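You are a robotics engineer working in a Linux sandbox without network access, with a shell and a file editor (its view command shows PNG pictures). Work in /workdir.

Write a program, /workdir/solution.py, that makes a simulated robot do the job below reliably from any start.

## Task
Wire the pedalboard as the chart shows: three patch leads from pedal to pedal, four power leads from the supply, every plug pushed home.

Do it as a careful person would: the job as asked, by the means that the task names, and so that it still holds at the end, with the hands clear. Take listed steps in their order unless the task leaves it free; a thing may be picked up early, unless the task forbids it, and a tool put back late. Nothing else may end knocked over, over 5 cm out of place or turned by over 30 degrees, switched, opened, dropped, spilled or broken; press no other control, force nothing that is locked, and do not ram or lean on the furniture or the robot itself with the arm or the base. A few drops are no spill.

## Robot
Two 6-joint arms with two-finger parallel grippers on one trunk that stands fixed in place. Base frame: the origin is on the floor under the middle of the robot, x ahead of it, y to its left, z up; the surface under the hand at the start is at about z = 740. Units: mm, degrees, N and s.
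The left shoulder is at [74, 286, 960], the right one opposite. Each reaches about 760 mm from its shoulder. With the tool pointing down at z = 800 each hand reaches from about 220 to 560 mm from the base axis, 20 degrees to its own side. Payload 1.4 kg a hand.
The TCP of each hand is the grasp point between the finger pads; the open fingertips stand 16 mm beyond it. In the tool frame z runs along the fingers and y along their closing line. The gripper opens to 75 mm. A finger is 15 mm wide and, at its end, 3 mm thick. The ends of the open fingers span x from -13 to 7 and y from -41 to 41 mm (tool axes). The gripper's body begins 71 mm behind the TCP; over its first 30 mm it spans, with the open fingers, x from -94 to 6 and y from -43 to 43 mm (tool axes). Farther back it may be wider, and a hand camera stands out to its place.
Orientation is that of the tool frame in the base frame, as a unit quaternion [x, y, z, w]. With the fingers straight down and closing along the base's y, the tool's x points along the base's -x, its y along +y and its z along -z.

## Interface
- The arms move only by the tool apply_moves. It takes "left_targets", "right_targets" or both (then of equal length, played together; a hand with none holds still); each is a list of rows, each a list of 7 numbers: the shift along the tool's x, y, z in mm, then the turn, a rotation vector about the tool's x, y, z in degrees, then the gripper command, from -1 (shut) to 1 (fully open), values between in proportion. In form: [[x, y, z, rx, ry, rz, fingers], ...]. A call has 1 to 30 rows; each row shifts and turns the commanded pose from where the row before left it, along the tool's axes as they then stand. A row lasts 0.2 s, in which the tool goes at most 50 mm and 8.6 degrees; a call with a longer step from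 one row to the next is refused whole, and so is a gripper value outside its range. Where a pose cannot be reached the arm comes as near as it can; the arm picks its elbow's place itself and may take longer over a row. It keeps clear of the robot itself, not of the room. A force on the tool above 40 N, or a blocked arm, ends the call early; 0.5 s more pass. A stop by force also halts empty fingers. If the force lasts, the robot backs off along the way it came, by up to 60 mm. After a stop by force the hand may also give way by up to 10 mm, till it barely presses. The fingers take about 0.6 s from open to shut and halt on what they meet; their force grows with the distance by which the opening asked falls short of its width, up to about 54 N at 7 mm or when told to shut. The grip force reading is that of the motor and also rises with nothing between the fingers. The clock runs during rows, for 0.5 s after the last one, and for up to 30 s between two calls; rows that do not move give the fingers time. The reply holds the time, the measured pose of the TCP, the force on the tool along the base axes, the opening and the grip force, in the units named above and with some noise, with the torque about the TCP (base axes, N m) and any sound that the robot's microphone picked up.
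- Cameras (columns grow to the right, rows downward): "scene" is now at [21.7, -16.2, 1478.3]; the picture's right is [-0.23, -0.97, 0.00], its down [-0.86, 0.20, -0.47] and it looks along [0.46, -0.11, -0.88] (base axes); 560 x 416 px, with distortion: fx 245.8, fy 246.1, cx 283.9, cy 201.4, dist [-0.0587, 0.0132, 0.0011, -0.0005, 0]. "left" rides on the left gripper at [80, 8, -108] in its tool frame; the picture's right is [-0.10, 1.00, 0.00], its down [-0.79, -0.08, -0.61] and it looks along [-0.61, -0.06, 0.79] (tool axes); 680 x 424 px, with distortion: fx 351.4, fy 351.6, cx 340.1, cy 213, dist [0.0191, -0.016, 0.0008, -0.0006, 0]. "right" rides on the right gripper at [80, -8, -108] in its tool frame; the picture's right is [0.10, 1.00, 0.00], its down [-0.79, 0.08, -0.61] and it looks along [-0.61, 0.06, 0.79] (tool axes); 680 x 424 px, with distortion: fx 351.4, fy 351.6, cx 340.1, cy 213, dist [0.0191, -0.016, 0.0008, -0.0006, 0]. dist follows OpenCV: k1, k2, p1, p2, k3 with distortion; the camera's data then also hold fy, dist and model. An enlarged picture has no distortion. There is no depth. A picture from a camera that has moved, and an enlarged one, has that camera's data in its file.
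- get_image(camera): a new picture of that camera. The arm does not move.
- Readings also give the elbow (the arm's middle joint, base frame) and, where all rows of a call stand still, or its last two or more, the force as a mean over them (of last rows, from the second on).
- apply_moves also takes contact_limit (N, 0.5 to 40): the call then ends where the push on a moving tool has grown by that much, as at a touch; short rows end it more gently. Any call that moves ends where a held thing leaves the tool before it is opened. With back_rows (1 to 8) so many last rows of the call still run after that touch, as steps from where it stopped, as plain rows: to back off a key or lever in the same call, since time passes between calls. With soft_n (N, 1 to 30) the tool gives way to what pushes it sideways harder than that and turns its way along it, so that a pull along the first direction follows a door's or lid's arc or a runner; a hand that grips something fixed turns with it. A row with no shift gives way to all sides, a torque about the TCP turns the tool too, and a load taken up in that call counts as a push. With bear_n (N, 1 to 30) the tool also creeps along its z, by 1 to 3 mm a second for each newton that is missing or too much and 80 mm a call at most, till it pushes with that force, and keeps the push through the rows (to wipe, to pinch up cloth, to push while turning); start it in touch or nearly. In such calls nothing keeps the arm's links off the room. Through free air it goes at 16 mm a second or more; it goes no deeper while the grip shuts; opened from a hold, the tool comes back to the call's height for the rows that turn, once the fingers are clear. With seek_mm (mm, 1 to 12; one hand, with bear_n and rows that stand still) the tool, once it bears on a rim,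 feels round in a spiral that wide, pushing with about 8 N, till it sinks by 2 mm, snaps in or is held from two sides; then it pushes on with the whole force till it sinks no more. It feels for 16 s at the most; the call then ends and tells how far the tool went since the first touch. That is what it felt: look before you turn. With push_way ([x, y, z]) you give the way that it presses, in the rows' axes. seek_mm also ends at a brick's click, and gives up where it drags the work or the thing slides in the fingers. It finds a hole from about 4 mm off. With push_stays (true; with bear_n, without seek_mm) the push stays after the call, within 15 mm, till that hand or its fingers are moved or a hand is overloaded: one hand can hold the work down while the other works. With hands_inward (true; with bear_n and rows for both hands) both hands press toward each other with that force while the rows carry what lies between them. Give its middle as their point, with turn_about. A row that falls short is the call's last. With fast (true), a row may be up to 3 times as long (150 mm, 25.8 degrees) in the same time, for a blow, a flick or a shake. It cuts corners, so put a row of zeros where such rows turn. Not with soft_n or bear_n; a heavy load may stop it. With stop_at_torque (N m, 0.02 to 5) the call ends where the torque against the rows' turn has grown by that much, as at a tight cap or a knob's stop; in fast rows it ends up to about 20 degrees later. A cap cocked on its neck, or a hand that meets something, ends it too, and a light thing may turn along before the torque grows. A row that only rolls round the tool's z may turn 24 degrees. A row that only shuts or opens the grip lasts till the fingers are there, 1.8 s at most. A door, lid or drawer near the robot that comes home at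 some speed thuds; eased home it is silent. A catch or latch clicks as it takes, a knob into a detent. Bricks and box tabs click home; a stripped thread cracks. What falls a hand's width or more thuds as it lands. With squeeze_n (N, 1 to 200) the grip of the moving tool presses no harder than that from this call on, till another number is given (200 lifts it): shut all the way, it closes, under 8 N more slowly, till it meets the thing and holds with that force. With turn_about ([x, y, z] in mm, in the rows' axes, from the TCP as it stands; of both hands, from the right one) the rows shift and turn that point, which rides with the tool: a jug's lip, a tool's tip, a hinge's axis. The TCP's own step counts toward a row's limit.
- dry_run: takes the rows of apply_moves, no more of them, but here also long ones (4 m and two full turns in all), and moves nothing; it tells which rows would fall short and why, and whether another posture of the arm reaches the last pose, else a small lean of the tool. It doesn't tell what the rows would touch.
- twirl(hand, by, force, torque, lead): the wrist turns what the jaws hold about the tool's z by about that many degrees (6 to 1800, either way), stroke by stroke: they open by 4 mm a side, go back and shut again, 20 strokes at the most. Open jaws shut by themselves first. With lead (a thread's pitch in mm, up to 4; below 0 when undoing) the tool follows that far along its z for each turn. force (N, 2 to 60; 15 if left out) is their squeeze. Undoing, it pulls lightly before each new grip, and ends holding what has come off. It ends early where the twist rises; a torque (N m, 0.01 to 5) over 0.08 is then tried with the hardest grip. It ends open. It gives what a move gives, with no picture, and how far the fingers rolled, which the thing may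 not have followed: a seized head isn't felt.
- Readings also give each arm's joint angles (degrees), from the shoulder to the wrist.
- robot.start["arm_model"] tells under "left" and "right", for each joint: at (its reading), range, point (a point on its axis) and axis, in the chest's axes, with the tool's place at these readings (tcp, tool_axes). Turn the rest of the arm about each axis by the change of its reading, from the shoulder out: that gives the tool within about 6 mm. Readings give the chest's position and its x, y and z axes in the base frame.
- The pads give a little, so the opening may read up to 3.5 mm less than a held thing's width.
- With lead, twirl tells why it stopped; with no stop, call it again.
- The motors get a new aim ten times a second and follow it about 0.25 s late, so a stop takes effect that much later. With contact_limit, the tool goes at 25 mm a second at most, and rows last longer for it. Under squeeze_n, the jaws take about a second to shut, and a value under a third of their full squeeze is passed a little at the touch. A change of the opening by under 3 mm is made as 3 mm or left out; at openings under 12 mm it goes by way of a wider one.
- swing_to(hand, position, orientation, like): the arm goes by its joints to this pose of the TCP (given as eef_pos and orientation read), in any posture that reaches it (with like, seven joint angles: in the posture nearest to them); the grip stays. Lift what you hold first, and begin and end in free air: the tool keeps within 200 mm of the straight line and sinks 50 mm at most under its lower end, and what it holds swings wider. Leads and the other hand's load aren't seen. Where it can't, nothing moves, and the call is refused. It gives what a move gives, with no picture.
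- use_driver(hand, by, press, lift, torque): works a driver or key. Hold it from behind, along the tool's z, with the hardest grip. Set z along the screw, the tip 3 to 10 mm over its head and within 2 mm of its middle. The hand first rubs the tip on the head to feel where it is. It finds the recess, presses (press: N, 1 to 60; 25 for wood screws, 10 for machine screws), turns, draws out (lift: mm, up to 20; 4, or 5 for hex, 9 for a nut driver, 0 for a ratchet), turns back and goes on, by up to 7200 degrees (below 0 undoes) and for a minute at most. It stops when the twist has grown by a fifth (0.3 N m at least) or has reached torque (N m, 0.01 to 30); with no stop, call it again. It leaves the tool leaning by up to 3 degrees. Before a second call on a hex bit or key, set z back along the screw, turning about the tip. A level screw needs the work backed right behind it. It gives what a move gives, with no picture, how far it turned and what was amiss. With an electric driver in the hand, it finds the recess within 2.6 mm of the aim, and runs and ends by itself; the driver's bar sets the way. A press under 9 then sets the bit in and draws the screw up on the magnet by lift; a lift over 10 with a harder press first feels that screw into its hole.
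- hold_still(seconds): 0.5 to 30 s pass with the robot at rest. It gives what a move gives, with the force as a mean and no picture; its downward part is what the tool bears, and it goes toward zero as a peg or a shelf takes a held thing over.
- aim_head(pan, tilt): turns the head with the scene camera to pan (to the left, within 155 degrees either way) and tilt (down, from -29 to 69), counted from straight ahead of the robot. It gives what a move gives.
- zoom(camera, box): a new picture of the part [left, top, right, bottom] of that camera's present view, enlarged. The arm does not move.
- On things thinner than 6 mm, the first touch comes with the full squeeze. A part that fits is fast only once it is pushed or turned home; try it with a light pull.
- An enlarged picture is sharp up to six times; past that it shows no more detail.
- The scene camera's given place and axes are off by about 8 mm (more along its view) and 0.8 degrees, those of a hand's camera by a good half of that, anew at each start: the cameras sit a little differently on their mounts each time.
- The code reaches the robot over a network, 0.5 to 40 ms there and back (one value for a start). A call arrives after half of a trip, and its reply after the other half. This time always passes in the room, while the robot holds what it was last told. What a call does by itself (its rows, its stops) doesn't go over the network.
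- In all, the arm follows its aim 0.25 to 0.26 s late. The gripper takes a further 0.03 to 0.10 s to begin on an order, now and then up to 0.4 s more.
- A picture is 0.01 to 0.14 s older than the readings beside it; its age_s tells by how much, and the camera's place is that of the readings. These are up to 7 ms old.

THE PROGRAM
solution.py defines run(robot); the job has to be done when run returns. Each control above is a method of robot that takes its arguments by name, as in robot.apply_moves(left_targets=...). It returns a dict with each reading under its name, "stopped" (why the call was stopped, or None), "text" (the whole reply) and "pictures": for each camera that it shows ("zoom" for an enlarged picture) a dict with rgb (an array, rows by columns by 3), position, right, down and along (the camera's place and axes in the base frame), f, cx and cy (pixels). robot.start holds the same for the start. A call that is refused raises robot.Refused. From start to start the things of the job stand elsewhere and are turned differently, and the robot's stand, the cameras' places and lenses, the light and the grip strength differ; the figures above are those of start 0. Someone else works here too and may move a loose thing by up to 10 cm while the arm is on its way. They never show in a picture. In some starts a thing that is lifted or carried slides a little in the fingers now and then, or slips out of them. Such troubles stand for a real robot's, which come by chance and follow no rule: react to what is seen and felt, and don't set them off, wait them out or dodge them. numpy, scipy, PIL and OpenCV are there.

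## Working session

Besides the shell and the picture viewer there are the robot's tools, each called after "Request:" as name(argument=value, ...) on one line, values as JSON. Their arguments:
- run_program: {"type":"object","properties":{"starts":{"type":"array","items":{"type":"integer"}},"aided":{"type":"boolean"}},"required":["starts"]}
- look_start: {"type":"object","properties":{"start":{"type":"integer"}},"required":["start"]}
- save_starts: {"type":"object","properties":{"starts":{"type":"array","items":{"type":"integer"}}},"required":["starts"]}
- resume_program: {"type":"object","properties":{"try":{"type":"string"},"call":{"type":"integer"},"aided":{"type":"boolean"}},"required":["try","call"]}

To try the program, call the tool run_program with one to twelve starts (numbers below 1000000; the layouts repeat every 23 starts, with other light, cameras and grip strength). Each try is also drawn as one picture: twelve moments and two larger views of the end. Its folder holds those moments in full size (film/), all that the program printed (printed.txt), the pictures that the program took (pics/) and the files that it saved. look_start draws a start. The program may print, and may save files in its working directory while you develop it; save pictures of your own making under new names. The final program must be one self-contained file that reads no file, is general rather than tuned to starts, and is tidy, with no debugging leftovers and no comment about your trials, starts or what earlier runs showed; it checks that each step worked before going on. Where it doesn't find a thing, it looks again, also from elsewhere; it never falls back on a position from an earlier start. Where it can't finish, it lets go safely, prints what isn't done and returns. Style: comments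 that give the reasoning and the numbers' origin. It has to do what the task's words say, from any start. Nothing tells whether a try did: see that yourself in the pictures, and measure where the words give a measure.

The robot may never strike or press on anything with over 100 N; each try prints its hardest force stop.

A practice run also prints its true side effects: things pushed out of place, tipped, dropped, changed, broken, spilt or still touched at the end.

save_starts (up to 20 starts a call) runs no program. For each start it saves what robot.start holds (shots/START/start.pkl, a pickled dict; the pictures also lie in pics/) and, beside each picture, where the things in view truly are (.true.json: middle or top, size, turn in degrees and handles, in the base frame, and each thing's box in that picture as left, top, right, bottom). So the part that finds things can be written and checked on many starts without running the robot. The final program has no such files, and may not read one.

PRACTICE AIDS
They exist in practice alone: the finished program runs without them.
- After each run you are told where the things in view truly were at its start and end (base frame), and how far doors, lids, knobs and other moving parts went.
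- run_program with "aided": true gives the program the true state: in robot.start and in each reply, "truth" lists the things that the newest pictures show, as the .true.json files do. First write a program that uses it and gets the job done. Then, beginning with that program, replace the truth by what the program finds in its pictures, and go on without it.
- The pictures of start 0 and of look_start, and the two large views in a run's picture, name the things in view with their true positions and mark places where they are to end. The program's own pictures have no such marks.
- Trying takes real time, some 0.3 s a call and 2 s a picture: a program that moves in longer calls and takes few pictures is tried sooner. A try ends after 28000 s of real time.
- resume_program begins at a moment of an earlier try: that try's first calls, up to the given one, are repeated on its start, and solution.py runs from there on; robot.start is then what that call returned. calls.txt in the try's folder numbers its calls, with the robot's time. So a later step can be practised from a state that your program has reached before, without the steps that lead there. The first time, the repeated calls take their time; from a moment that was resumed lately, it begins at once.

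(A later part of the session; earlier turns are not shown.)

```bash
cd /workdir; cat dev/p1.py
```

```text
"""Wires the pedalboard: first the three patch leads, then the four power leads.

The lettering on the pedals ties the three cameras and both arms to the board. The scene camera
finds the leads; a hand camera then measures one plug, on the table and again between the fingers,
and the hand pushes it into its socket until it snaps. After each plug the table is looked over
anew, so a plug that has slipped, rolled or been moved is simply taken from where it now lies.

Lengths are mm, angles degrees, forces N. Unless said otherwise places are in the board's frame:
origin in the middle of the row of sockets, x into the sockets, y to the left, z up. A heading is
the way a pin or a hand points, seen from above; 0 is into the sockets.
"""
from collections import namedtuple
import copy

import cv2
import numpy as np
from PIL import Image, ImageDraw, ImageFont
from scipy.spatial.transform import Rotation
import dbg  #DBG

# ---------------------------------------------------------------------------------------------
# The job and its things. Sizes are measured on the parts in enlarged pictures.

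PEDALS = {'DRIVE': 243., 'PHASE': 137., 'DELAY': -137., 'REVERB': -243.}   # y of their middles
JACKS = {'IN': 31., '9V': 0., 'OUT': -31.}                                  # y from a pedal's middle
SOCKETS = {f'{pedal} {jack}': y + dy for pedal, y in PEDALS.items() for jack, dy in JACKS.items()}
SOCKETS.update({f'supply {n}': 75. - 30 * n for n in (1, 2, 3, 4)})
TOP = 23.05          # the tops of the pedals and of the supply
TABLE = -41.
SOCKET_HEIGHT = 781.  # base frame: the surface at 740, less TABLE

# The chart behind the board, each line with the colour of the lead that is cut to its length.
Line = namedtuple('Line', 'colour left right')
CHART = [Line('orange', 'DRIVE OUT', 'PHASE IN'), Line('blue', 'PHASE OUT', 'DELAY IN'),
         Line('orange', 'DELAY OUT', 'REVERB IN'),
         Line('black', 'DRIVE 9V', 'supply 1'), Line('white', 'PHASE 9V', 'supply 2'),
         Line('white', 'supply 3', 'DELAY 9V'), Line('black', 'supply 4', 'REVERB 9V')]

# A plug is a pin, an eight-sided body and a strain relief. The pads take it `grip` behind the
# body's front: far enough back for the fingers to stay 3 mm off the pedal when it is home.
Kind = namedtuple('Kind', 'width body relief pin grip')
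PATCH = Kind(13., 28., 8., 30., 16.5)
POWER = Kind(10., 21., 9., 9.5, 14.)
KIND = {'orange': PATCH, 'blue': PATCH, 'white': POWER, 'black': POWER}
CABLE = {'orange': 150., 'blue': 312., 'white': 189., 'black': 281.}      # from relief to relief

Plug = namedtuple('Plug', 'middle heading score')     # middle of the body; score 1.2 if all is seen
Lead = namedtuple('Lead', 'colour plugs socket course')   # loose plugs; the socket that holds the rest


class Miss(Exception):
    """A step didn't work. The job goes on from a fresh look at the table."""


# ---------------------------------------------------------------------------------------------
# Geometry. All of it takes stacks of values as well as single ones.

RAD = np.pi / 180
EX, EY, EZ = np.eye(3)


def norm(v):
    return np.linalg.norm(v, axis=-1)


def wrap(angle):
    return (angle + 180) % 360 - 180


def ramp(x, low, high):
    return np.clip((x - low) / (high - low), 0, 1)


def towards(heading):
    return np.stack([np.cos(heading * RAD), np.sin(heading * RAD), np.zeros(np.shape(heading))], -1)


def bearing(v):
    return np.arctan2(v[..., 1], v[..., 0]) / RAD


def rotm(v):
    """Rotation vector (radians) to matrix."""
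    v = np.array(v, float)
    return Rotation.from_rotvec(v.reshape(-1, 3)).as_matrix().reshape(v.shape[:-1] + (3, 3))


def rotv(R):
    return Rotation.from_matrix(np.array(R).reshape(-1, 3, 3)).as_rotvec().reshape(R.shape[:-1])


def about(axis, angle):
    return rotm(np.multiply.outer(angle, axis) * RAD)


def back(R):
    return np.swapaxes(R, -1, -2)


def apply(R, v):
    return (R @ np.asarray(v)[..., None])[..., 0]


def posture(heading, tilt=30., roll=0.):
    """Tool axes. Tilted by 30 degrees the fingers' slanting front edge stands nearly upright, clear
    of the pedals, and the hand camera sees plug and socket together."""
    return about(EZ, heading) @ about(EX, roll) @ about(EY, -tilt) @ np.diag([-1., 1, -1])


def heading_of(R):
    return bearing(np.cross(R[..., 1], EZ))


def corners(xs, ys, zs):
    return np.array([(x, y, z) for x in xs for y in ys for z in zs], float)


# ---------------------------------------------------------------------------------------------
# Pictures, and where a camera stands as told by the board's lettering.

def pick(image, px):
    """The image's values at any array of (column, row)."""
    flat = np.float32(px).reshape(-1, 2)
    block = np.zeros((len(flat) // 1000 + 1, 1000, 2), np.float32)   # remap wants a plane of places
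    block.reshape(-1, 2)[:len(flat)] = flat
    out = cv2.remap(image, block, None, cv2.INTER_LINEAR, borderMode=cv2.BORDER_REPLICATE)
    return out.reshape(-1, *image.shape[2:])[:len(flat)].reshape(px.shape[:-1] + image.shape[2:])


class View:
    """A picture with its lens, and the camera's place p and axes R in the frame of the moment."""

    def __init__(self, reply):
        picture, = reply['pictures'].values()
        self.rgb = picture['rgb']
        self.size = np.array(self.rgb.shape[1::-1])
        self.f = np.array([picture['f'], picture.get('fy', picture['f'])])
        self.centre = np.array([picture['cx'], picture['cy']])
        self.dist = np.array(picture.get('dist', np.zeros(5)), float)
        self.p = np.array(picture['position'], float)
        self.R = rotm(rotv(np.array([picture['right'], picture['down'], picture['along']]).T))

    def at(self, p, R):
        view = copy.copy(self)
        view.p, view.R = p, R
        return view

    def project(self, X):
        X = (X - self.p) @ self.R
        x, y = (np.clip(X[..., i] / np.maximum(X[..., 2], 1e-3), -1.7, 1.7) for i in (0, 1))
        if self.dist.any():
            k1, k2, p1, p2, k3 = self.dist
            r = x * x + y * y
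            x, y = x * k + 2 * p1 * x * y + p2 * (r + 2 * x * x), y * k + p1 * (r + 2 * y * y) + 2 * p2 * x * y
        return np.stack([x, y], -1) * self.f + self.centre

    def shows(self, X, border=0):
        px = self.project(X)
        return ((px > border) & (px < self.size - 1 - border)).all(-1)

    def colours(self, X):
        return pick(self.rgb, self.project(X))

    def drop(self, X, z):
        """X, moved along the line of sight to the height z."""
        return self.p + (X - self.p) * ((z - self.p[2]) / (X[..., 2] - self.p[2]))[..., None]

    def box(self, X):
        px = self.project(X)
        low = np.clip(px.min(0), 0, self.size - 20)
        return [*map(float, low), *map(float, np.clip(px.max(0), low + 20, self.size))]


FINE = 3    # pixels per mm of the marks' patterns
Mark = namedtuple('Mark', 'middle right down pattern channel small')


def lettering(text, width, height):
    sheet = Image.new('L', (900, 160))
    pen = ImageDraw.Draw(sheet)
    pen.text((20, 20), text, 255, ImageFont.load_default(100), stroke_width=2)
    if text == '1':     # the supply's 1 has a foot, that of the built-in font has none
        left, _, right, bottom = sheet.getbbox()
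        pen.rectangle((left, bottom - 11, right + 16, bottom - 1), 255)
    size = round(width * FINE), round(height * FINE)
    ink = cv2.resize(np.float32(sheet.crop(sheet.getbbox())), size, interpolation=cv2.INTER_AREA)
    return cv2.GaussianBlur(np.pad(ink, 2 * FINE), (0, 0), 1.)


def socket_ring(radius, face):
    r = np.hypot(*np.mgrid[-7 * FINE:7 * FINE + 1, -7 * FINE:7 * FINE + 1]) / FINE
    return cv2.GaussianBlur(np.float32(np.where(r < radius, 0, np.where(r < radius + .7, 150, face))), (0, 0), 1.)


def board_marks():
    """All that is printed on the board, and its sockets, each with the colour channel that shows
    it best against its paint: red, yellow (with black letters), green, violet and black."""
    marks = []

    def add(middle, right, down, pattern, channel, small=False):
        marks.append(Mark(np.array(middle, float), right, down, pattern, np.float32(channel), small))

    for name, dy, height, ink, paint in (('DRIVE', -.2, 15.8, EY, EX), ('PHASE', -.3, 14, -EX, EX),
                                         ('DELAY', .6, 14.8, EX, EY), ('REVERB', -.1, 11.7, EY, EZ)):
        add((75.6, PEDALS[name] + dy, TOP), EY, EX, lettering(name, 67.5, height), ink)
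        for jack, w, h, on_top, radius in (('IN', 12.6, 10, 1.06, 3.6), ('9V', 16.2, 10, 1.06, 3.15),
                                           ('OUT', 23.3, 8.2, 1, 3.6)):
            y = SOCKETS[f'{name} {jack}']
            add((0, y, 14.75), -EY, -EZ, lettering(jack, w, h), ink)
            add((9.1, y, TOP), -EY, -EX, lettering(jack, w * on_top, h * on_top), ink)
            add((-.4, y, 0), -EY, -EZ, socket_ring(radius, 200), paint, True)
    grey = .3, .4, .3
    for n in '1234':
        y = SOCKETS[f'supply {n}']
        add((0, y, 14.75), -EY, -EZ, lettering(n, 7.7 if n == '4' else 6.9, 10), grey)
        add((10.6, y + .2, TOP), -EY, -EX, lettering(n, 11 if n == '4' else 9.8, 14.2), grey)
        add((-.4, y, 0), -EY, -EZ, socket_ring(3.15, 15), grey, True)
    add((39.6, -.6, TOP), -EY, -EX, lettering('9 V SUPPLY', 88, 11.2), grey)
    return marks


MARKS = board_marks()


def find_marks(view, reach):
    """The marks that show within `reach` mm of where the view expects them: their places on the
    board, and the points in their planes where they seem to be."""
    def vertex(before, at, after):
        return .5 * (before - after) / min(before - 2 * at + after, -1e-9)

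    found = []
    for mark in MARKS:
        sight = (mark.middle - view.p) / norm(mark.middle - view.p)
        facing = sight @ np.cross(mark.right, mark.down) > .2
        # The rings are alike and 30 mm apart, so a wide search would mix them up.
        if not facing or not view.shows(mark.middle, -reach) or (mark.small and reach > 15):
            continue
        m = int(reach * FINE)
        h, w = mark.pattern.shape
        i, j = np.mgrid[-m:h + m, -m:w + m]
        X = mark.middle + ((j - (w - 1) / 2)[..., None] * mark.right + (i - (h - 1) / 2)[..., None] * mark.down) / FINE
        match = cv2.matchTemplate(view.colours(X).astype(np.float32) @ mark.channel, mark.pattern, cv2.TM_CCOEFF_NORMED)
        i, j = np.unravel_index(match.argmax(), match.shape)
        if match[i, j] > .62 and 0 < i < 2 * m and 0 < j < 2 * m and view.shows(X[i:i + h:h - 1, j:j + w:w - 1]).all():
            shift = ((j - m + vertex(*match[i, j - 1:j + 2])) * mark.right
                     + (i - m + vertex(*match[i - 1:i + 2, j])) * mark.down)
            found.append((mark.middle, mark.middle + shift / FINE))
    return np.array(found).reshape(-1, 2, 3).transpose(1, 0, 2)


def resect(view, spread, turn, reaches):
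    """Moves the view to where the marks fit, from within about `spread` mm and `turn` degrees.
    Gives the new view, how many marks agree, and the information matrix of its shift and turn."""
    given, prior = view, np.diag(np.repeat([spread, turn * RAD], 3) ** -2.)
    for reach in reaches:
        X, seen = find_marks(view, reach)
        if len(X) < 3:
            return given, 0, None
        px = view.project(seen)
        for slack in np.r_[np.geomspace(2 * reach, 1, 10), 1, 1]:    # wrong matches lose weight by and by
            now = view.project(X)
            slopes = np.stack([(view.project(X - .01 * e) - now) / .01 for e in np.eye(3)]
                              + [(view.project(X - 1e-4 * np.cross(e, X - view.p)) - now) / 1e-4 for e in np.eye(3)], -1)
            # A mark is good to 0.2 pixels and to the 0.12 mm of its measured place.
            noise = np.hypot(.2, .12 * view.f[0] / ((X - view.p) @ view.R[:, 2]))[:, None]
            error, slopes = (px - now) / noise, slopes / noise[..., None]
            weight = (1 + (norm(error) / (2.5 * slack)) ** 2) ** -2 / slack ** 2
            info = np.einsum('n,nia,nib->ab', weight, slopes, slopes)
            pull = prior @ np.r_[given.p - view.p, rotv(given.R @ view.R.T)]
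            step = np.linalg.solve(info + prior, np.einsum('n,nia,ni->a', weight, slopes, error) + pull)
            view = view.at(view.p + step[:3], rotm(step[3:]) @ view.R)
    return view, (norm(error) < 3).sum(), info


def board_shift(views, reach):
    """How the board has slid on the table, seen by cameras whose places are known: (shift, turn),
    or None if too few marks agree."""
    X, seen = [], []
    for view in views:
        a, b = find_marks(view, reach)
        X.append(a[:, :2] @ [1, 1j])
        seen.append(view.drop(b, a[:, 2])[:, :2] @ [1, 1j])
    X, seen = np.concatenate(X), np.concatenate(seen)
    if len(X) < 6:
        return None
    error = np.abs(seen - X)
    for slack in np.geomspace(reach, .4, 8):
        weight = (1 + (error / slack) ** 2) ** -2
        a, b = weight @ X / weight.sum(), weight @ seen / weight.sum()
        turn = np.angle(weight @ ((seen - b) * np.conj(X - a)))
        shift = b - a * np.exp(1j * turn)
        error = np.abs(seen - shift - X * np.exp(1j * turn))
    return (np.array([shift.real, shift.imag, 0]), turn / RAD) if (error < .8).sum() >= 6 else None


def find_board(view):
    """The board's origin and axes in the base frame, roughly, from the row of four painted tops;
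    and the share of that paint which is seen."""
    x, y = np.mgrid[250:900:4, -600:600:4]
    tops = np.dstack([x, y, np.full(x.shape, SOCKET_HEIGHT + TOP)])
    hsv = cv2.cvtColor(view.colours(tops), cv2.COLOR_RGB2HSV_FULL).astype(float)
    paints = [cv2.blur(np.float32((np.abs(wrap(hsv[..., 0] * 360 / 256 - hue)) < within) & (hsv[..., 1] > vivid)), (22, 28))
              for hue, within, vivid in ((0, 14, 110), (46, 14, 110), (132, 35, 70), (262, 28, 70))]
    best = -1, None, None
    for turn in np.arange(-40., 41):
        c, s, _ = towards(turn) / 4
        share = sum(cv2.warpAffine(paint, np.array([[1, 0, -dy * c], [0, 1, dy * s]]), paint.shape[::-1])
                    for paint, dy in zip(paints, PEDALS.values())) / 4
        i = np.unravel_index(share.argmax(), share.shape)
        if share[i] > best[0]:
            best = share[i], tops[i], about(EZ, turn)
    share, middle, axes = best
    return middle - axes @ [52, 0, TOP], axes, share


# ---------------------------------------------------------------------------------------------
# Finding plugs and cables.

class Plan:
    """A piece of the table as from straight above, a pixel a mm, at the height of a lying plug's
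    axis; with a mask (0 to 1) for each colour of lead."""
    HEIGHT = TABLE + 5.5

    def __init__(self, views, low, high):
        self.low = np.round(low[:2])
        x, y = np.mgrid[self.low[0]:high[0], self.low[1]:high[1]]
        X = np.dstack([x, y, np.full(x.shape, self.HEIGHT)])
        self.rgb = views[0].colours(X)
        for view in views[1:]:
            self.rgb = np.where(view.shows(X, 2)[..., None], view.colours(X), self.rgb)
        # Colours are taken as log ratios to the ground around, which removes light, cast and
        # shade. On the grey table orange is 1.5 redder than blue, blue is -1.1, white is 0.45
        # lighter and black 1.1 darker; the ramps reach about halfway there.
        ground = np.log(cv2.medianBlur(self.rgb, 45) + np.float32(4))
        ratio = np.log(self.rgb + np.float32(4)) - ground
        tone, warmth, level = ratio.mean(2), ratio[..., 0] - ratio[..., 2], ground.mean(2)
        plain = ramp(np.abs(warmth), .6, .35)
        dark_ground = np.minimum(level - np.percentile(level, 65) + .35, 0)   # grey isn't white there
        self.masks = {'orange': ramp(warmth, .5, 1), 'blue': ramp(-warmth, .35, .75),
                      'white': ramp(tone + dark_ground, .08, .3) * plain, 'black': ramp(-tone, .35, .8) * plain}
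        hue = ground[..., 0] - ground[..., 2]
        self.off_table = cv2.blur(np.float32((dark_ground < -.1) | (np.abs(hue - np.median(hue)) > .25)), (41, 41))
        self.ridges = {colour: cv2.GaussianBlur(mask, (0, 0), .8) for colour, mask in self.masks.items()}

    def read(self, image, X):
        return pick(image, (X[..., :2] - self.low)[..., ::-1])

    def plugs(self, colour):
        """Whatever may be a plug of this colour, the best first. A body is full of the colour and
        has none beside it or ahead; a cable goes on from its rear."""
        kind, mask = KIND[colour], self.masks[colour]
        l, w = kind.body / 2, kind.width / 2
        spots, weights = [], []
        for start, end, across, weight in ((1 - l, l - 1, np.linspace(1 - w, w - 1, 4), 1),
                                           (-l, l, (-w - 3.5, -w - 1.5, w + 1.5, w + 3.5), -.6),
                                           (l + 1.5, l + 5, (.5 - w, 1.5 - w, w - 1.5, w - .5), -.4),
                                           (-l - 10, -l - 5, (-w - .5, w + .5), -.2),
                                           (-l - 12, -l - 1, (0,), .2)):
            spots.append(corners(np.linspace(start, end, int((end - start) / 3) + 2), across, (0,)))
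            weights += [weight / len(spots[-1])] * len(spots[-1])
        spots = np.concatenate(spots)

        def fit(X, heading):
            return self.read(mask, X[..., None, :] + spots @ back(about(EZ, heading))) @ weights

        X = np.argwhere(cv2.blur(mask, (7, 7))[::2, ::2] > .72) * 2 + self.low
        X, headings = np.c_[X, np.full(len(X), self.HEIGHT)], np.arange(0., 360, 10)
        scores, guesses = fit(X[:, None], headings), []
        while scores.size and scores.max() > .55 and len(guesses) < 30:
            i, j = np.unravel_index(scores.argmax(), scores.shape)
            near = np.mgrid[-2:2.1:.5, -2:2.1:.5, -9:9.1:1.5].reshape(3, -1).T
            score = fit(X[i] + near * [1, 1, 0], headings[j] + near[:, 2])
            best = np.average(near, 0, np.exp((score - score.max()) / .015))
            plug = Plug(X[i] + best * [1, 1, 0], wrap(headings[j] + best[2]), score.max())
            scores[np.ix_(norm(X - plug.middle) < kind.width, np.abs(wrap(headings - plug.heading)) < 120)] = 0
            # Front and rear look much alike; 30 mm of cable tell them apart.
            gaps = self.follow(colour, root(kind, plug), plug.heading + 180, 30)[-1].cost[0]
            guesses.append((plug.score - .03 * gaps, plug))
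        plugs = []
        for worth, plug in sorted(guesses, key=lambda guess: -guess[0]):
            offsets = [np.abs((plug.middle - other.middle) @ about(EZ, other.heading)) for other in plugs]
            if worth > .5 and not any(along < kind.body and across < .7 * kind.width for along, across, _ in offsets):
                plugs.append(plug)
        return plugs

    Step = namedtuple('Step', 'place heading cost parent')

    def follow(self, colour, place, heading, length):
        """The 400 cheapest ways that a cable may take from here, in steps of 3 mm. Bends and steps
        off its colour cost, so it runs straight on under or across another cable."""
        turns = np.arange(-12., 13, 4)
        steps = [self.Step(np.array([place]), np.array([heading]), np.zeros(1), np.zeros(1, int))]
        for _ in range(int(length / 3)):
            last = steps[-1]
            parent, turn = np.repeat(np.arange(len(last.cost)), len(turns)), np.tile(turns, len(last.cost))
            heading = last.heading[parent] + turn
            place = last.place[parent] + 3 * towards(heading)
            cost = last.cost[parent] + (turn / 20) ** 2 + ramp(self.read(self.ridges[colour], place), .85, .1)
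            order = np.argsort(cost)
            alike = np.round(np.c_[place[:, :2] / 1.2, heading % 360 / 8]) @ [1e6, 1e2, 1]
            keep = order[np.sort(np.unique(alike[order], return_index=True)[1])][:400]
            steps.append(self.Step(place[keep], heading[keep], cost[keep], parent[keep]))
        return steps

    @staticmethod
    def join(steps, colour, plug):
        """What it costs to take this plug for the far end of the cable in `steps`, and its course.
        A true lead costs under 10, or some 30 where much of it is hidden."""
        end = root(KIND[colour], plug)
        costs = [step.cost + (norm(step.place - end) / 2.5) ** 2 + (wrap(step.heading - plug.heading) / 20) ** 2
                 + ((3 * n - CABLE[colour]) / 15) ** 2 for n, step in enumerate(steps)]
        n = int(np.argmin([cost.min() for cost in costs]))
        i, course = costs[n].argmin(), []
        for step in steps[n::-1]:
            course.append(step.place[i])
            i = step.parent[i]
        return costs[n].min() + 30 * max(1.05 - plug.score, 0), np.array(course[::-1])


def root(kind, plug):
    """Where the cable leaves a plug."""
    return plug.middle - towards(plug.heading) * (kind.body / 2 + kind.relief - 2)


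def body_edges(kind):
    """The 24 edges of a plug's body (x along the pin), and the normals of the two faces at each."""
    def around(angles):
        return np.roll(towards(angles), 1, -1)

    angles = np.arange(8) * 45.
    corner = around(angles + 22.5) * kind.width / 2 / np.cos(22.5 * RAD)
    following, half, cap, face = np.roll(corner, -1, 0), EX * kind.body / 2, np.tile(EX, (8, 1)), around(angles + 45)
    ends = np.stack([np.r_[corner + half, corner + half, corner - half],
                     np.r_[corner - half, following + half, following - half]], 1)
    return ends, np.stack([np.r_[around(angles), cap, -cap], np.r_[face, face, face]], 1)


def fit_plug(view, kind, middle, axes, spread, turn):
    """Fits the body's edges to an enlarged picture; its known size gives the distance. `spread` is
    how far it may be off (lengthwise in the picture, across, along the sight) and `turn` how far
    turned (roll, pitch, yaw). Gives its middle and axes, and the edges' mean strength."""
    edges, normals = body_edges(kind)
    sight = (middle - view.p) / norm(middle - view.p)
    across = np.cross(sight, axes[:, 0]) / norm(np.cross(sight, axes[:, 0]))
    ways = np.array([np.cross(across, sight), across, sight])
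    sigma = np.r_[spread, np.array(turn) * RAD]
    scale = view.f[0] / ((middle - view.p) @ view.R[:, 2])        # pixels per mm
    image = cv2.GaussianBlur(np.log(view.rgb + np.float32(25)), (0, 0), max(.04 * scale, .6))
    # This filter answers to a step and not to a slope, so soft shadows don't draw the fit.
    sharp = np.float32([.25, .25, 0, -.75, -.75, 0, .75, .75, 0, -.25, -.25])[:, None]
    n, cell = 90, .1 * scale                                      # each edge is sought 9 mm around
    grid = np.mgrid[-n:n + 1, -n:n + 1].transpose(1, 2, 0) * cell
    rng = np.random.default_rng(0)

    def pose(u):
        x = u * sigma
        return middle + x[:, :3] @ ways, axes @ rotm(x[:, 3:] * [0, 1, 1]) @ rotm(x[:, 3:] * EX)

    def strength(u, maps):
        p, R = pose(u)
        off = view.project(p[:, None] + pieces.mean(1) @ back(R)) - centres
        at = np.clip(np.einsum('sab,nsb->nsa', frames, off) / cell, -n, n) + n
        at[..., 0] += np.arange(len(pieces)) * (2 * n + 1)
        return pick(maps, at[..., ::-1]) @ weights / weights.sum()

    best = np.zeros((1, 6))
    for width, reaches in ((1., (6, 4, 3, 2, 1, 0)), (.25, (3, 2, 1, 0))):
        (p,), (R,) = pose(best)
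        seen = (np.einsum('ei,efi->ef', (view.p - p) @ R - edges[:, 0], normals) > 0).any(1)
        pieces = np.array([(a + (b - a) * i / parts, a + (b - a) * (i + 1) / parts) for a, b in edges[seen]
                           for parts in [3 if a[0] != b[0] else 1] for i in range(parts)])
        px = view.project(p + pieces @ R.T)
        centres, lengths = px.mean(1), norm(px[:, 1] - px[:, 0]) + 1e-6
        along = (px[:, 1] - px[:, 0]) / lengths[:, None]
        frames = np.stack([along[:, ::-1] * [1, -1], along], 1)
        weights = lengths * np.where(pieces[:, 0, 0] != pieces[:, 1, 0], .6, 1)
        # For each piece of edge, a map of how strongly an edge of its length and slant shows.
        maps = np.concatenate([np.log1p(norm(cv2.filter2D(cv2.blur(
            pick(image, centre + grid @ frame), (2 * int(.4 * length / cell) + 1, 1)), -1, sharp)) / .03)
            for centre, frame, length in zip(centres, frames, lengths)])
        u = best + width * np.r_[np.zeros((1, 6)), rng.normal(size=(int(12000 * width), 6))]
        for reach in reaches:     # breed the best poses, on edges that are widened less and less
            widened = cv2.dilate(maps, np.ones((2 * reach + 1, 1)))
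            widened = cv2.GaussianBlur(widened, (1, 0), 0, sigmaY=.5 + reach / 2) if reach else maps
            jitter = np.minimum(.03 * (1 + reach) / (sigma * [1, 1, .2, 5, 12, 12]), .5)
            for _ in range(3):
                top = u[np.argsort(.012 * (u ** 2).sum(1) - strength(u, widened))[:30 + 30 * reach]]
                a, b, c = top[rng.integers(len(top), size=(3, 500 + 300 * reach))]
                u = np.r_[top, a + rng.uniform(0, .6, (len(a), 1)) * (b - c) + jitter * rng.normal(size=a.shape)]
        best = top[:5].mean(0)[None]
    (p,), (R,) = pose(best)
    dbg.fit(view, kind, middle, axes, spread, turn, p, R, strength(best, maps)[0])  #DBG
    return p, R, strength(best, maps)[0]


def find_fingertips(views, expected):
    """The tips of the open fingers, near the two expected pixels. The fingers are what stays dark
    in pictures from several places."""
    light = np.max([view.rgb.mean(2) / np.median(view.rgb) for view in views], 0).astype(np.float32)
    tips = []
    for px, inward in zip(expected, (1, -1)):
        near = np.mgrid[-36:36:.25, -36:36:.25].transpose(2, 1, 0)
        patch = pick(light, px + near)
        dark = ramp(patch, *np.percentile(patch, [55, 5]))
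        # A tip is 5 pixels wide; its flanks spread by 35 degrees outside and 15 inside.
        down, across = np.mgrid[-5:9.1:.25, -11:11.1:.25]
        wedge = (down > 0) & (across * inward > -2.5 - .7 * down) & (across * inward < 2.5 + .27 * down)
        match = cv2.matchTemplate(np.float32(dark > .6), np.float32(wedge), cv2.TM_SQDIFF)
        i, j = np.unravel_index(match.argmin(), match.shape)
        if match[i, j] > .12 * wedge.size:
            return None
        tips.append(px + near[i + 20, j + 44])
    return np.array(tips)
```

```bash
cd /workdir; cat dev/p2.py
```

```text
# ---------------------------------------------------------------------------------------------
# An arm: where it truly is, and how to bring it somewhere.

class Arm:
    JOINTS = [0, 1, 3, 4, 5, 6]       # of the seven readings; the third joint is fixed
    # The joints give way like springs; these figures come from the readings under known loads.
    STIFFNESS = np.array([80, 80, 80, 10, 10, 10]) * RAD    # N m per degree, from aim to reading
    FLEX = np.array([0, 0, 0, .3, .7, 0])                   # degrees per N m that no reading shows
    FRICTION = np.array([.25, .38, .2, .3, .3, .25])        # degrees by which a joint stops short
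    DROOP = np.array([0, .1, -.15, 0, 0, 0])                # and by which it rests off its aim
    PLAY = np.array([.12, .02, .01, .01, .04, .03])         # backlash, degrees either way
    # What differs from start to start, with its spread: the six joints' zeros, the camera's shift
    # and turn on its mount, the arm's shift and turn against the board, and the wrist's two flexes.
    SPREAD = np.r_[1, .8, .8, 2.5, 2.5, 3, [4.5] * 3, [.4] * 3, [12] * 3, .3, .4, 1.5, .15, .4]

    def __init__(self, robot, board, name):
        self.robot, self.board, self.name = robot, board, name
        self.side = 1 if name == 'left' else -1
        model, chest = robot.start['arm_model'][name], np.array(robot.start['chest position'])
        self.zero, self.limits, points, axes = (np.array(model[key])[self.JOINTS] for key in ('at', 'range', 'point', 'axis'))
        self.points, self.axes = points + chest, axes / norm(axes)[:, None]
        self.tcp, self.tool = model['tcp'] + chest, rotm(rotv(np.array(model['tool_axes']).T))
        self.errors, self.doubt = np.zeros(20), np.diag(self.SPREAD ** 2)
        self.errors[18:] = .3, .9
        self.q, self.play = self.zero, np.zeros(6)
        self.read(robot.start)
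        self.commanded, self.aim, self.width = self.reading, self.q, 75.

    def read(self, reply):
        self.reply = reply
        self.reading = (np.array(reply[self.name + '_eef_pos'], float),
                        Rotation.from_quat(reply[self.name + '_orientation']).as_matrix())
        q = np.array(reply[self.name + '_joint angles'])[self.JOINTS]
        self.q, self.play = q, np.clip(self.play - (q - self.q), -self.PLAY, self.PLAY)
        self.opening = reply[self.name + '_gripper_width']

    def chain(self, q):
        """As the robot reckons it, in the base frame: TCP, tool axes, the joints' points and axes."""
        turns = rotm(self.axes * ((q - self.zero) * RAD)[..., None])
        R, shift, points, axes = np.broadcast_to(np.eye(3), q.shape[:-1] + (3, 3)), 0, [], []
        for i in range(6):
            points.append(R @ self.points[i] + shift)
            axes.append(R @ self.axes[i])
            R = R @ turns[..., i, :, :]
            shift = points[-1] - R @ self.points[i]
        return R @ self.tcp + shift, R @ self.tool, np.stack(points, -2), np.stack(axes, -2)

    def load(self, q):
        """The torque (N m) of the hand's 1.3 kg on the fourth and fifth joints."""
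        _, R, points, axes = self.chain(q)
        centre = (.35 * points[..., 4, :] + .95 * points[..., 5, :] + 30 * R[..., 2]) / 1.3
        return (np.cross(centre[..., None, :] - points[..., 3:5, :], -1.3 * 9.81e-3 * EZ) * axes[..., 3:5, :]).sum(-1)

    def model(self, q):
        """The same as `chain`, but as it truly is, and in the board's frame."""
        true = q + self.errors[:6]
        true[..., 3:5] += self.load(q) * self.errors[18:]
        p, R, points, axes = self.chain(true)
        turn = self.board.turn.T @ rotm(self.errors[15:18] * RAD) @ self.board.axes.T
        shift = (self.errors[12:15] - self.board.shift) @ self.board.turn - turn @ self.board.origin
        return p @ turn.T + shift, turn @ R, points @ turn.T + shift, axes @ turn.T

    def pose(self, pushing=False):
        """Where the tool is. The joints read to 0.1 degrees only; the TCP's reading is finer."""
        flex = self.FLEX * self.STIFFNESS * (self.aim - self.q) if pushing else 0
        p, R = self.model(self.q + self.play - flex)[:2]
        p0, R0 = self.chain(self.q)[:2]
        return p + R @ R0.T @ (self.reading[0] - p0), R

    def solve(self, p, R, q=None):
        """Joint angles for tool poses, and the degrees left to the nearest limit (-99: out of reach)."""
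        p = np.broadcast_to(p, np.broadcast_shapes(np.shape(p), R.shape[:-1]))
        if q is None:
            azimuth = bearing(p - self.model(self.q)[2][0])
            q = np.stack(np.broadcast_arrays(-self.side * azimuth, 30, 100, 40, 90,
                                             self.side * wrap(heading_of(R) - azimuth)), -1)
        q = np.array(np.broadcast_to(q, p.shape[:-1] + (6,)), float)
        for _ in range(16):
            at, Q, points, axes = self.model(q)
            error = np.concatenate([p - at, 200 * rotv(R @ back(Q))], -1)    # a turn counts at 200 mm
            if norm(error).max() < .03:
                break
            slopes = np.concatenate([np.cross(axes, at[..., None, :] - points), 200 * axes], -1)
            step = np.linalg.solve(slopes @ back(slopes) + 25 * np.eye(6), slopes @ error[..., None])[..., 0] / RAD
            q += step / np.maximum(np.abs(step).max(-1, keepdims=True) / 20, 1)
            q[..., 2] = np.maximum(q[..., 2], 5)      # the elbow stays bent the one way
        return q, np.where(norm(error) < .5, self.margin(q), -99)

    def margin(self, q):
        return np.minimum(q - self.limits[:, 0], self.limits[:, 1] - q).min(-1)

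    # Seeing. Each picture of the board corrects the errors, as in a Kalman filter.

    def picture(self, box=None):
        """A picture whose camera pose is the one given with it, in the tool's frame."""
        view = View(self.robot.zoom(camera=self.name, box=box) if box else self.robot.get_image(camera=self.name))
        R = self.chain(self.q)[1]
        return view.at((view.p - self.reading[0]) @ R, R.T @ view.R)

    def in_tool(self, picture, errors=None):
        errors = self.errors if errors is None else errors
        turn = rotm(errors[9:12] * RAD)
        return picture.at(turn @ picture.p + errors[6:9], turn @ picture.R)

    def in_room(self, picture):
        (p, R), view = self.pose(), self.in_tool(picture)
        return view.at(p + R @ view.p, R @ view.R)

    def zoom(self, X):
        """An enlarged picture round points of the tool's frame."""
        return self.picture(self.in_tool(self.wide).box(X))

    def slopes(self, view):
        """How each of the errors shifts and turns the camera."""
        def turning(axes, pivots):
            return np.hstack([np.cross(axes, view.p - pivots), axes]) * RAD

        def shifting(axes):
            return np.hstack([axes, 0 * axes])

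        p, R, points, axes = self.model(self.q)
        joints, first = turning(axes, points), self.board.turn
        return np.vstack([joints, shifting(R.T), turning(R.T, p), shifting(first),
                          turning(first, (self.errors[12:15] - self.board.shift) @ first),
                          joints[3:5] * self.load(self.q)[:, None]]).T

    def learn(self, misfit, noise):
        """One update of the filter. `misfit` gives measured minus expected, and the latter's slopes."""
        before = self.errors
        for _ in range(4):
            error, slopes = misfit()
            gain = self.doubt @ slopes.T @ np.linalg.inv(slopes @ self.doubt @ slopes.T + noise)
            self.errors = before + gain @ (error + slopes @ (self.errors - before))
        self.doubt = self.doubt - gain @ slopes @ self.doubt

    def look(self):
        """A whole picture, placed by the model; and placed by the board's marks (None if too few show)."""
        self.wide = self.picture()
        view = self.in_room(self.wide)
        noise = np.diag(np.repeat([.35, .1 * RAD], 3) ** 2)       # what the model leaves unexplained
        doubt = np.diag(self.slopes(view) @ self.doubt @ self.slopes(view).T + noise)
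        spread, turn = np.sqrt(doubt[:3].sum()), np.sqrt(doubt[3:].sum()) / RAD
        seen, marks, info = resect(view, spread, turn, (32, 10, 3) if turn > 1 else (8, 3))
        if marks < (10 if turn > 1 else 5):
            dbg.log('  no marks', self.name, marks)  #DBG
            return view, None

        def misfit():
            now = self.in_room(self.wide)
            return np.r_[seen.p - now.p, rotv(seen.R @ now.R.T)], self.slopes(now)

        e0 = misfit()[0]  #DBG
        self.learn(misfit, noise + np.linalg.inv(info + np.diag([.01] * 3 + [100] * 3)))
        dbg.log('  look', self.name, marks, e0[:3], e0[3:] / RAD, 'res', misfit()[0][:3])  #DBG
        return self.in_room(self.wide), seen

    def learn_fingertips(self, pictures):
        """The board shows where the camera is, the wide open fingers how it sits on the hand."""
        tips = corners((5,), (-39,  39), (16,))
        found = find_fingertips(pictures, self.in_tool(pictures[0]).project(tips))
        if found is None:
            return False

        def misfit():
            now = self.in_tool(pictures[0]).project(tips).ravel()
            moved = [self.in_tool(pictures[0], self.errors + .01 * e).project(tips).ravel() for e in np.eye(20)]
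            return found.ravel() - now, (np.array(moved) - now).T / .01

        e0, x0 = misfit()[0], self.errors  #DBG
        self.learn(misfit, .5 ** 2 * np.eye(4))
        dbg.log('  tips', self.name, e0, misfit()[0], x0[6:9], self.errors[6:9], np.sqrt(np.diag(self.doubt))[6:9])  #DBG
        return True

    # Moving. Moves are planned in joint angles, so the arm's aim is known at all times.

    def rows(self, qs):
        rows, (p, R) = [], self.commanded
        for p1, R1 in zip(*self.chain(np.array(qs))[:2]):
            turn = rotv(R.T @ R1)
            n = int(max(norm(p1 - p) / 49, norm(turn) / RAD / 8.5)) + 1      # a row's limits
            rows += [[*(p1 - p) @ R @ rotm(turn * i / n) / n, *turn / n / RAD, self.width / 37.5 - 1] for i in range(n)]
            p, R = p1, R1
        return np.array(rows).tolist(), (p, R)

    def send(self, qs):
        rows, end = self.rows(qs)
        for i in range(0, len(rows), 30):
            self.read(self.robot.apply_moves(**{self.name + '_targets': rows[i:i + 30]}))
            dbg.reply(self.reply)  #DBG
            if self.reply['stopped']:
                self.commanded, self.aim = self.reading, self.q
                if 'measured one' not in self.reply['text']:
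                    self.regain()
                raise Miss(self.reply['stopped'])
        self.commanded, self.aim = end, qs[-1]

    def regain(self):
        """Sets the commanded pose to where the hand is, after a move that ended elsewhere."""
        here, q = self.reading, self.q
        try:
            self.read(self.robot.swing_to(hand=self.name, position=self.reply[self.name + '_eef_pos'],
                                          orientation=self.reply[self.name + '_orientation'],
                                          like=self.reply[self.name + '_joint angles']))
        except self.robot.Refused as why:
            print(f'{self.name} arm: {why}')
        self.commanded, self.aim = here, q

    def arc(self, q0, q1, step=40):
        """From one posture to another by the joints."""
        (p0, p1), _, _, _ = self.model(np.array([q0, q1]))
        n = int(max(1.15 * norm(p1 - p0) / step, np.abs(q1 - q0).max() / 6)) + 1
        return list(np.linspace(q0, q1, n + 1)[1:])

    def line(self, q0, p1, R1, step=25):
        """From a posture to a pose in a straight line; by the joints where that would leave their range."""
        q1, margin = self.solve(p1, R1)
        if margin < 0:
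            raise Miss(f'out of the {self.name} arm\'s reach')
        p0, R0 = self.model(q0)[:2]
        turn = wrap(heading_of(R1) - heading_of(R0))
        turn += 360 * np.round((self.turn(q0, q1) - turn) / 360)
        rest = rotv(R0.T @ about(EZ, -turn) @ R1)
        n = int(max(norm(p1 - p0) / step, (abs(turn) + norm(rest) / RAD) / 6)) + 1
        t = np.arange(1, n + 1)[:, None] / n
        qs, margins = self.solve(p0 + t * (p1 - p0), about(EZ, turn * t[:, 0]) @ R0 @ rotm(rest * t), q0 + t * (q1 - q0))
        return list(qs) if margins.min() >= 0 else self.arc(q0, q1, step)

    def turn(self, q0, q1):
        """About how far, and which way round, the hand turns between two postures."""
        return self.side * ((q1 - q0)[..., 5] - (q1 - q0)[..., 0])

    def route(self, *poses, swing=False):
        qs = self.arc(self.aim, self.solve(*poses[0])[0]) if swing else self.line(self.aim, *poses[0])
        for pose in poses[1:]:
            qs += self.line(qs[-1], *pose)
        return qs + qs[-1:]

    def go(self, *poses, swing=False):
        """Through these poses in free air; with `swing`, by the joints to the first."""
        self.send(self.route(*poses, swing=swing))
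        if np.abs(self.aim - self.q).max() > 5:       # friction and a trailing lead explain 1 or 2
            dbg.log('  short', self.aim - self.q, self.reply['text'][:300])  #DBG
            self.regain()
            raise Miss(f'the {self.name} arm did not get where it was sent')

    def nudge(self, goal):
        """The aim that brings each joint to rest at `goal` in spite of its friction."""
        return goal + self.FRICTION * np.tanh((goal - self.q - self.play) / .12) + self.DROOP

    def settle(self, p, R, within, tries=4):
        """Brings the tool exactly to a pose close by. Gives what is left of the way."""
        goal = self.solve(p, R, self.q)[0]
        for _ in range(tries):
            if norm(p - self.pose()[0]) < within and np.abs(goal - self.q).max() < 1:
                break
            aim = self.nudge(goal)
            self.send(self.arc(self.aim, aim, 10) + [aim])
        return p - self.pose()[0]

    def grip(self, width):
        self.width = width
        self.send([self.aim] * 3)
```

```bash
cd /workdir; cat dev/p3.py
```

```text
# ---------------------------------------------------------------------------------------------
# Choosing what to do next. Costs are rough marks for risk: 0 is a plain case, 10 a poor one.

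NEVER = 1000.
CARRY = 45.         # the TCP's height while it carries: the plug passes 25 mm over those in their sockets
HOVER = 45.         # from this high over a grasp the hand camera sees the whole plug past the fingers
STAGE = -72.        # the TCP's x where a plug comes down before its socket
# Ways to take a plug: turned against it (the closing fingers set it straight), and leaning away
# from the board. Each is (skew, lean).
STYLES = np.array([(skew, 0) for skew in (0, -8, 8, -16, 16)] + [(0, 15), (0, 25)], float)

Grasp = namedtuple('Grasp', 'arm skew lean lift')        # skew is near 180 to take a plug backwards
Step = namedtuple('Step', 'cost lead plug grasp socket way')    # to a socket by a way, or laid down at its end


def opening_for(kind, skew):
    """5.5 mm to spare on each side, and more where the pads stand slantwise."""
    return kind.width + 11 + 15 * np.abs(np.sin(skew * RAD))


def grip_pose(kind, middle, heading, skew=0., lean=0., lift=0.):
    """The tool's pose that takes a plug. The pads' middle is 6.5 mm ahead of the TCP and the
    fingers' lowest corner 16.4 mm under it; that corner goes down to 0.8 mm over the plug's underside."""
    turned = heading + skew
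    roll = lean * np.sign(np.sin(turned * RAD)) * -1
    pads = middle + towards(heading) * (kind.body / 2 - kind.grip)
    height = 17.2 - kind.width / 2 + lift
    dip = (opening_for(kind, skew) / 2 - 2) * np.sin(lean * RAD)      # a leaning hand's lower finger
    over = apply(about(EZ, turned) @ about(EX, roll), np.multiply.outer(height, EZ) - 6.5 * EX)
    return pads + over + np.multiply.outer(dip, EZ), posture(turned, roll=roll)


def hand_outline(opening):
    """Points on the outside of the fingers, the gripper's body and the camera, in the tool's frame.
    A finger is a blade that grows forward (-x) and thicker from its tip."""
    points = [corners(np.linspace(front, 5.5, 2 + int((5.5 - front) / 12)), (-opening / 2 - thick, opening / 2 + thick), (z,))
              for z, front, thick in ((16, -6, 3), (8, -13, 5), (0, -20, 6.5), (-10, -30, 8), (-20, -41, 12),
                                      (-30, -51, 16), (-42, -70, 21), (-52, -75, 25))]
    points += [corners((-75, -35, 6), (-43, 0, 43), (-60, -85)), corners((65, 95), (-24, 24), (-103, -130))]
    return np.concatenate(points)


class Planner:
    """Weighs the possible steps on the table as one look shows it."""

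    def __init__(self, arms, plan, leads, seated, misses):
        self.arms, self.plan, self.leads, self.seated, self.misses = arms, plan, leads, seated, misses
        self.cables = ramp(np.max(list(plan.masks.values()), 0), .45, .8)
        self.bodies = cv2.morphologyEx(self.cables, cv2.MORPH_OPEN, cv2.getStructuringElement(cv2.MORPH_ELLIPSE, (8, 8)))
        for lead in leads:        # bare metal has the table's grey, so the pins are drawn in
            kind = KIND[lead.colour]
            for plug in lead.plugs:
                pin = plug.middle + np.outer([kind.body / 2 + 4, kind.body / 2 + kind.pin - 2], towards(plug.heading))
                cv2.line(self.bodies, *(tuple(map(int, end)) for end in (pin[:, :2] - plan.low)[:, ::-1]), .6, 5)
        self.reach = {(arm, socket): self.socket_cost(arm, socket, KIND[line.colour])
                      for arm in arms for line in CHART for socket in line[1:] if socket not in seated}

    @staticmethod
    def socket_cost(arm, socket, kind):
        """A nearly straight elbow can't push well, and a push needs room in the wrist's range."""
        poses = [(STAGE, SOCKETS[socket], CARRY), (-kind.grip - 6.5 - kind.pin, SOCKETS[socket], 11),
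                 (-kind.grip, SOCKETS[socket], 11)]
        q, margin = arm.solve(np.array(poses), posture(0.))
        return NEVER if margin.min() < 3 else 8 * ramp(q[2, 2], 50, 10) + 2 * ramp(margin.min(), 12, 3)

    def hits_board(self, p, R, opening, seated):
        """Whether the hand comes within 3 mm of the plate, pedals, knobs or plugs in their sockets."""
        x, y, z = np.moveaxis(p[..., None, :] + hand_outline(opening) @ back(R), -1, 0)
        hit = ((x > -11) & (np.abs(y) < 318) & (z < -15)) | ((np.abs(y) < 296) & (((x > -3) & (z < 25)) | ((x > 24) & (z < 43))))
        for socket in seated:
            kind = POWER if 'supply' in socket or '9V' in socket else PATCH
            hit |= (x > -kind.body - kind.relief - 8) & (np.abs(y - SOCKETS[socket]) < 11) & (z < 10)
        return hit.any(-1)

    def clutter(self, kind, middle, heading):
        """How much of where the two fingers come down is taken by cables, and by plugs."""
        spots = corners(np.linspace(-11, 11, 8) + kind.body / 2 - kind.grip, np.linspace(2.5, 9.5, 4) + kind.width / 2, (0,))
        X = middle[..., None, None, :] + np.array([spots, spots * [1, -1, 1]]) @ back(about(EZ, heading))[..., None, :, :]
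        return [self.plan.read(image, X).mean(-1).max(-1) for image in (self.cables, self.bodies)]

    def grasp_costs(self, arm, kind, middle, heading, backwards=False, seated=None):
        """For plugs that lie so, the cost of each of the STYLES, and the arm's posture in it."""
        middle = middle * [1, 1, 0] + (TABLE + kind.width / 2) * EZ
        skew, lean = STYLES[:, 0] + 180 * backwards, STYLES[:, 1]
        p, R = grip_pose(kind, middle[:, None], heading[:, None], skew, lean)
        q, margin = arm.solve(p, R)
        margin = np.minimum(margin, arm.solve(p + (CARRY - p[..., 2:]) * EZ, R, q)[1])
        blocked = (margin < 1.5) | self.hits_board(p, R, kind.width + 12, self.seated if seated is None else seated)
        cables, bodies = self.clutter(kind, middle, heading)
        cost = (6 * cables + 25 * bodies)[:, None] + .12 * np.abs(STYLES).sum(1) + ramp(margin, 10, 0) + ramp(q[..., 2], 30, 5)
        return np.where(blocked, NEVER, cost), q

    def grasps(self, lead, plug, backwards=False):
        """Each arm's best way to take this plug, as (cost, grasp, posture)."""
        kind, found = KIND[lead.colour], []
        cables = self.clutter(kind, plug.middle, plug.heading)[0]
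        for arm in self.arms:
            (cost,), (q,) = self.grasp_costs(arm, kind, plug.middle[None], np.array([plug.heading]), backwards)
            i = cost.argmin()
            # Something lies over a plug that shows badly; and what has failed may fail again.
            extra = 15 * max(.95 - plug.score, 0) + sum(4 if who is arm else 2 for who, where in self.misses
                                                        if norm(where - plug.middle) < 12)
            # A patch plug is tall enough to be taken above a cable beside it.
            lift = 2.5 if kind is PATCH and cables > .08 else 0.
            if cost[i] < NEVER:
                found.append((cost[i] + extra, Grasp(arm, STYLES[i, 0] + 180 * backwards, STYLES[i, 1], lift), q[i]))
        return found

    def finishing_costs(self, colour, first, second, middle, heading):
        """The cost of bringing a lead's last plug, lying so, to `second`. It has to turn in from the
        side of that socket, or the cable would cross itself in a tight loop."""
        costs = np.full(len(middle), NEVER)
        for arm in self.arms:
            if self.reach[arm, second] < NEVER:
                cost = self.grasp_costs(arm, KIND[colour], middle, heading, seated=[*self.seated, first])[0]
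                costs = np.minimum(costs, cost.min(1) + self.reach[arm, second])
        return costs + np.where(np.sign(SOCKETS[second] - SOCKETS[first]) * wrap(heading) < -20, NEVER, 0)

    @staticmethod
    def trailing(colour, plug, ways, socket):
        """Where the other plug comes to lie when the hand takes these ways to the socket: it is
        drawn along as by a string, and at the end the cable's stiffness swings it out."""
        kind, length = KIND[colour], CABLE[colour]
        place = np.tile(root(kind, plug) * [1, 1, 0], (len(ways), 1))
        heading = np.full(len(ways), plug.heading)
        anchor = np.array([-kind.body - kind.relief, SOCKETS[socket], 0])
        hands = [(hand * [1, 1, 0] - 10 * EX, 70) for i in range(ways.shape[1] - 1) for hand in np.linspace(ways[:, i], ways[:, i + 1], 20)]
        hands += [(hand, 36) for hand in np.linspace(hands[-1][0], anchor, 10)]
        for hand, height in hands:
            drawn = np.maximum(norm(place - hand) - .97 * np.sqrt(length ** 2 - height ** 2), 0)
            way = bearing(place - hand)
            place = place - towards(way) * drawn[:, None]
            heading = heading + wrap(way - heading) * (1 - np.exp(-drawn / 25))
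        stiff = ramp(length, 300, 150)
        off = wrap(bearing(place - anchor) - 180)
        held = np.clip(off, -80 + 35 * stiff, 80 - 35 * stiff)
        place = anchor + towards(180 + held) * norm(place - anchor)[:, None]
        slack = ramp(norm(place - anchor) / length, .85, .55)
        heading = heading + held - off
        return place + towards(heading) * (kind.body / 2 + kind.relief - 2), heading, slack

    def starts(self, lead):
        """Steps that put a first plug of this loose lead in, weighed with the second to follow."""
        kind, steps = KIND[lead.colour], []
        ends = [pair for line in CHART if line.colour == lead.colour and not set(line) & set(self.seated)
                for pair in (line[1:], line[:0:-1])]
        for plug in lead.plugs:
            other = next((p for p in lead.plugs if p is not plug), None)
            for cost, grasp, q in self.grasps(lead, plug):
                for first, second in ends:
                    if self.reach[grasp.arm, first] == NEVER:
                        continue
                    y, s = SOCKETS[first], np.sign(SOCKETS[second] - SOCKETS[first])
                    start, end = np.array([min(plug.middle[0], STAGE), plug.middle[1], CARRY]), np.array([STAGE, y, CARRY])
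                    # Straight there; or along the board, so that the rest trails towards the second
                    # socket; or first away from the board, which draws the rest into the open.
                    ways = np.array([[start, (2 * start + end) / 3, (start + 2 * end) / 3, end]]
                                    + [[start, end + s * ahead * EY, end - s * beyond * EY, end]
                                       for ahead, beyond in ((0, 70), (110, 0), (110, 60), (190, 70))]
                                    + [[start, end - s * beyond * EY - 110 * EX, end - s * beyond * EY, end] for beyond in (0, 90)])
                    headings = wrap(plug.heading + grasp.skew) * np.array([1, .7, .4, 0])
                    total = cost + self.reach[grasp.arm, first] + norm(np.diff(ways, axis=1)).sum(1) / 150
                    total += np.where(grasp.arm.solve(ways, posture(headings))[1].min(1) < 1, NEVER, 0)
                    if other is None:
                        total += 10
                    else:
                        middle, heading, slack = self.trailing(lead.colour, other, ways, first)
                        # It may lie 15 degrees off the forecast; at the worst it has to be laid anew.
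                        then = [self.finishing_costs(lead.colour, first, second, middle, heading + off) for off in (-15, 15)]
                        total += np.minimum(then, 8).mean(0) + 3 * slack
                    i = total.argmin()
                    steps.append(Step(total[i], lead, plug, grasp, first, list(zip(ways[i], headings))))
                    if other is not None: dbg.forecast[id(steps[-1].way)] = i, middle[i], heading[i]  #DBG
        return steps

    def finishes(self, lead):
        """Steps that put the last plug of this lead in."""
        second = partner(lead.socket)
        s = np.sign(SOCKETS[second] - SOCKETS[lead.socket])
        return [Step(cost + self.reach[grasp.arm, second], lead, plug, grasp, second,
                     [(np.array([STAGE, SOCKETS[second], CARRY]), 0.)])
                for plug in lead.plugs if s * plug.heading > -20 for cost, grasp, _ in self.grasps(lead, plug)]

    def shifts(self, lead, plug, seated=None):
        """Steps that only lay this plug where it can be taken better."""
        kind = KIND[lead.colour]
        if lead.socket:       # on the curve that the cable takes by itself towards the second socket
            second = partner(lead.socket)
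            s = np.sign(SOCKETS[second] - SOCKETS[lead.socket])
            off, share, bend = corners(np.arange(20, 71, 10), (.75, .85, .93), (10, 25, 40)).T
            heading = s * (180 - off - bend)
            middle = ((-kind.body - kind.relief) * EX + SOCKETS[lead.socket] * EY
                      + towards(s * (180 - off)) * (share * CABLE[lead.colour])[:, None] + towards(heading) * (kind.body / 2 + kind.relief))
            then = self.finishing_costs(lead.colour, lead.socket, second, middle, heading)
            # The stiff cable of a short lead pushes a plug back that is laid far to the side.
            then += 4 * ramp(CABLE[lead.colour], 300, 150) * (ramp(off + bend, 60, 100) + ramp(share, .9, .7))
            turn = heading % 360 - plug.heading % 360
        else:
            x, dy, turn = corners(np.arange(-200, -60, 25), np.arange(-90, 91, 30), (-40, 0, 40)).T
            middle, heading = np.c_[x, np.clip(plug.middle[1] + dy, -300, 300), 0 * x], plug.heading + turn
            then = np.min([self.grasp_costs(arm, kind, middle, heading, seated=seated)[0].min(1) for arm in self.arms], 0)
            then += np.abs(turn) / 40
        middle[:, 2] = TABLE + kind.width / 2
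        cables, bodies = (self.plan.read(cv2.blur(image, (21, 21)), middle) for image in (self.cables, self.bodies))
        then += 10 * cables + 20 * bodies + norm((middle - plug.middle)[:, :2]) / 150 + 20 * self.plan.read(self.plan.off_table, middle)
        steps = []
        for cost, grasp, q0 in self.grasps(lead, plug) + self.grasps(lead, plug, backwards=True):
            p, R = grip_pose(kind, middle, heading, grasp.skew, grasp.lean * np.sign(np.sin(plug.heading * RAD) * np.sin(heading * RAD)))
            q, margin = grasp.arm.solve(p, R)
            margin = np.minimum(margin, grasp.arm.solve(p + (CARRY - p[:, 2:]) * EZ, R, q)[1])
            blocked = (margin < 2) | (np.abs(grasp.arm.turn(q0, q) - turn) > 90) | self.hits_board(p, R, kind.width + 12, self.seated)
            total = cost + 5 + then + np.where(blocked, NEVER, 0)
            i = total.argmin()
            steps.append(Step(total[i], lead, plug, grasp, None, [(p[i], heading_of(R[i]))]))
        return steps

    def steps(self):
        """All steps that may come next, the best first."""
        patches = [socket for line in CHART if KIND[line.colour] is PATCH for socket in line[1:]]
        due = PATCH if set(patches) - set(self.seated) else POWER
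        begun = [lead for lead in self.leads if lead.socket]
        loose = [lead for lead in self.leads if not lead.socket]
        steps = []
        if not self.seated:       # a power plug close under the patch sockets must come out first
            for lead in loose:
                for plug in lead.plugs if KIND[lead.colour] is POWER else ():
                    cost = min(self.grasp_costs(arm, POWER, plug.middle[None], np.array([plug.heading + turn]), seated=patches)[0].min()
                               for arm in self.arms for turn in (0, 180))
                    if cost == NEVER:
                        steps += [step._replace(cost=step.cost - 50) for step in self.shifts(lead, plug, patches)]
        for lead in begun:
            steps += self.finishes(lead)
            if min([step.cost for step in steps], default=NEVER) > 5:
                steps += [step for plug in lead.plugs for step in self.shifts(lead, plug)]
        if min([step.cost for step in steps], default=NEVER) > 15:
            # Two leads half in at once would be in each other's way, so that costs more.
            steps += [step._replace(cost=step.cost + 10 * len(begun)) for lead in loose if KIND[lead.colour] is due
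                      for step in self.starts(lead)]
        if min([step.cost for step in steps], default=NEVER) > 15:
            steps += [step._replace(cost=step.cost + 10) for lead in loose for plug in lead.plugs for step in self.shifts(lead, plug)]
        return sorted((step for step in steps if step.cost < NEVER / 2), key=lambda step: step.cost)


def partner(socket):
    line, = (line for line in CHART if socket in line)
    return line.left if socket == line.right else line.right
```

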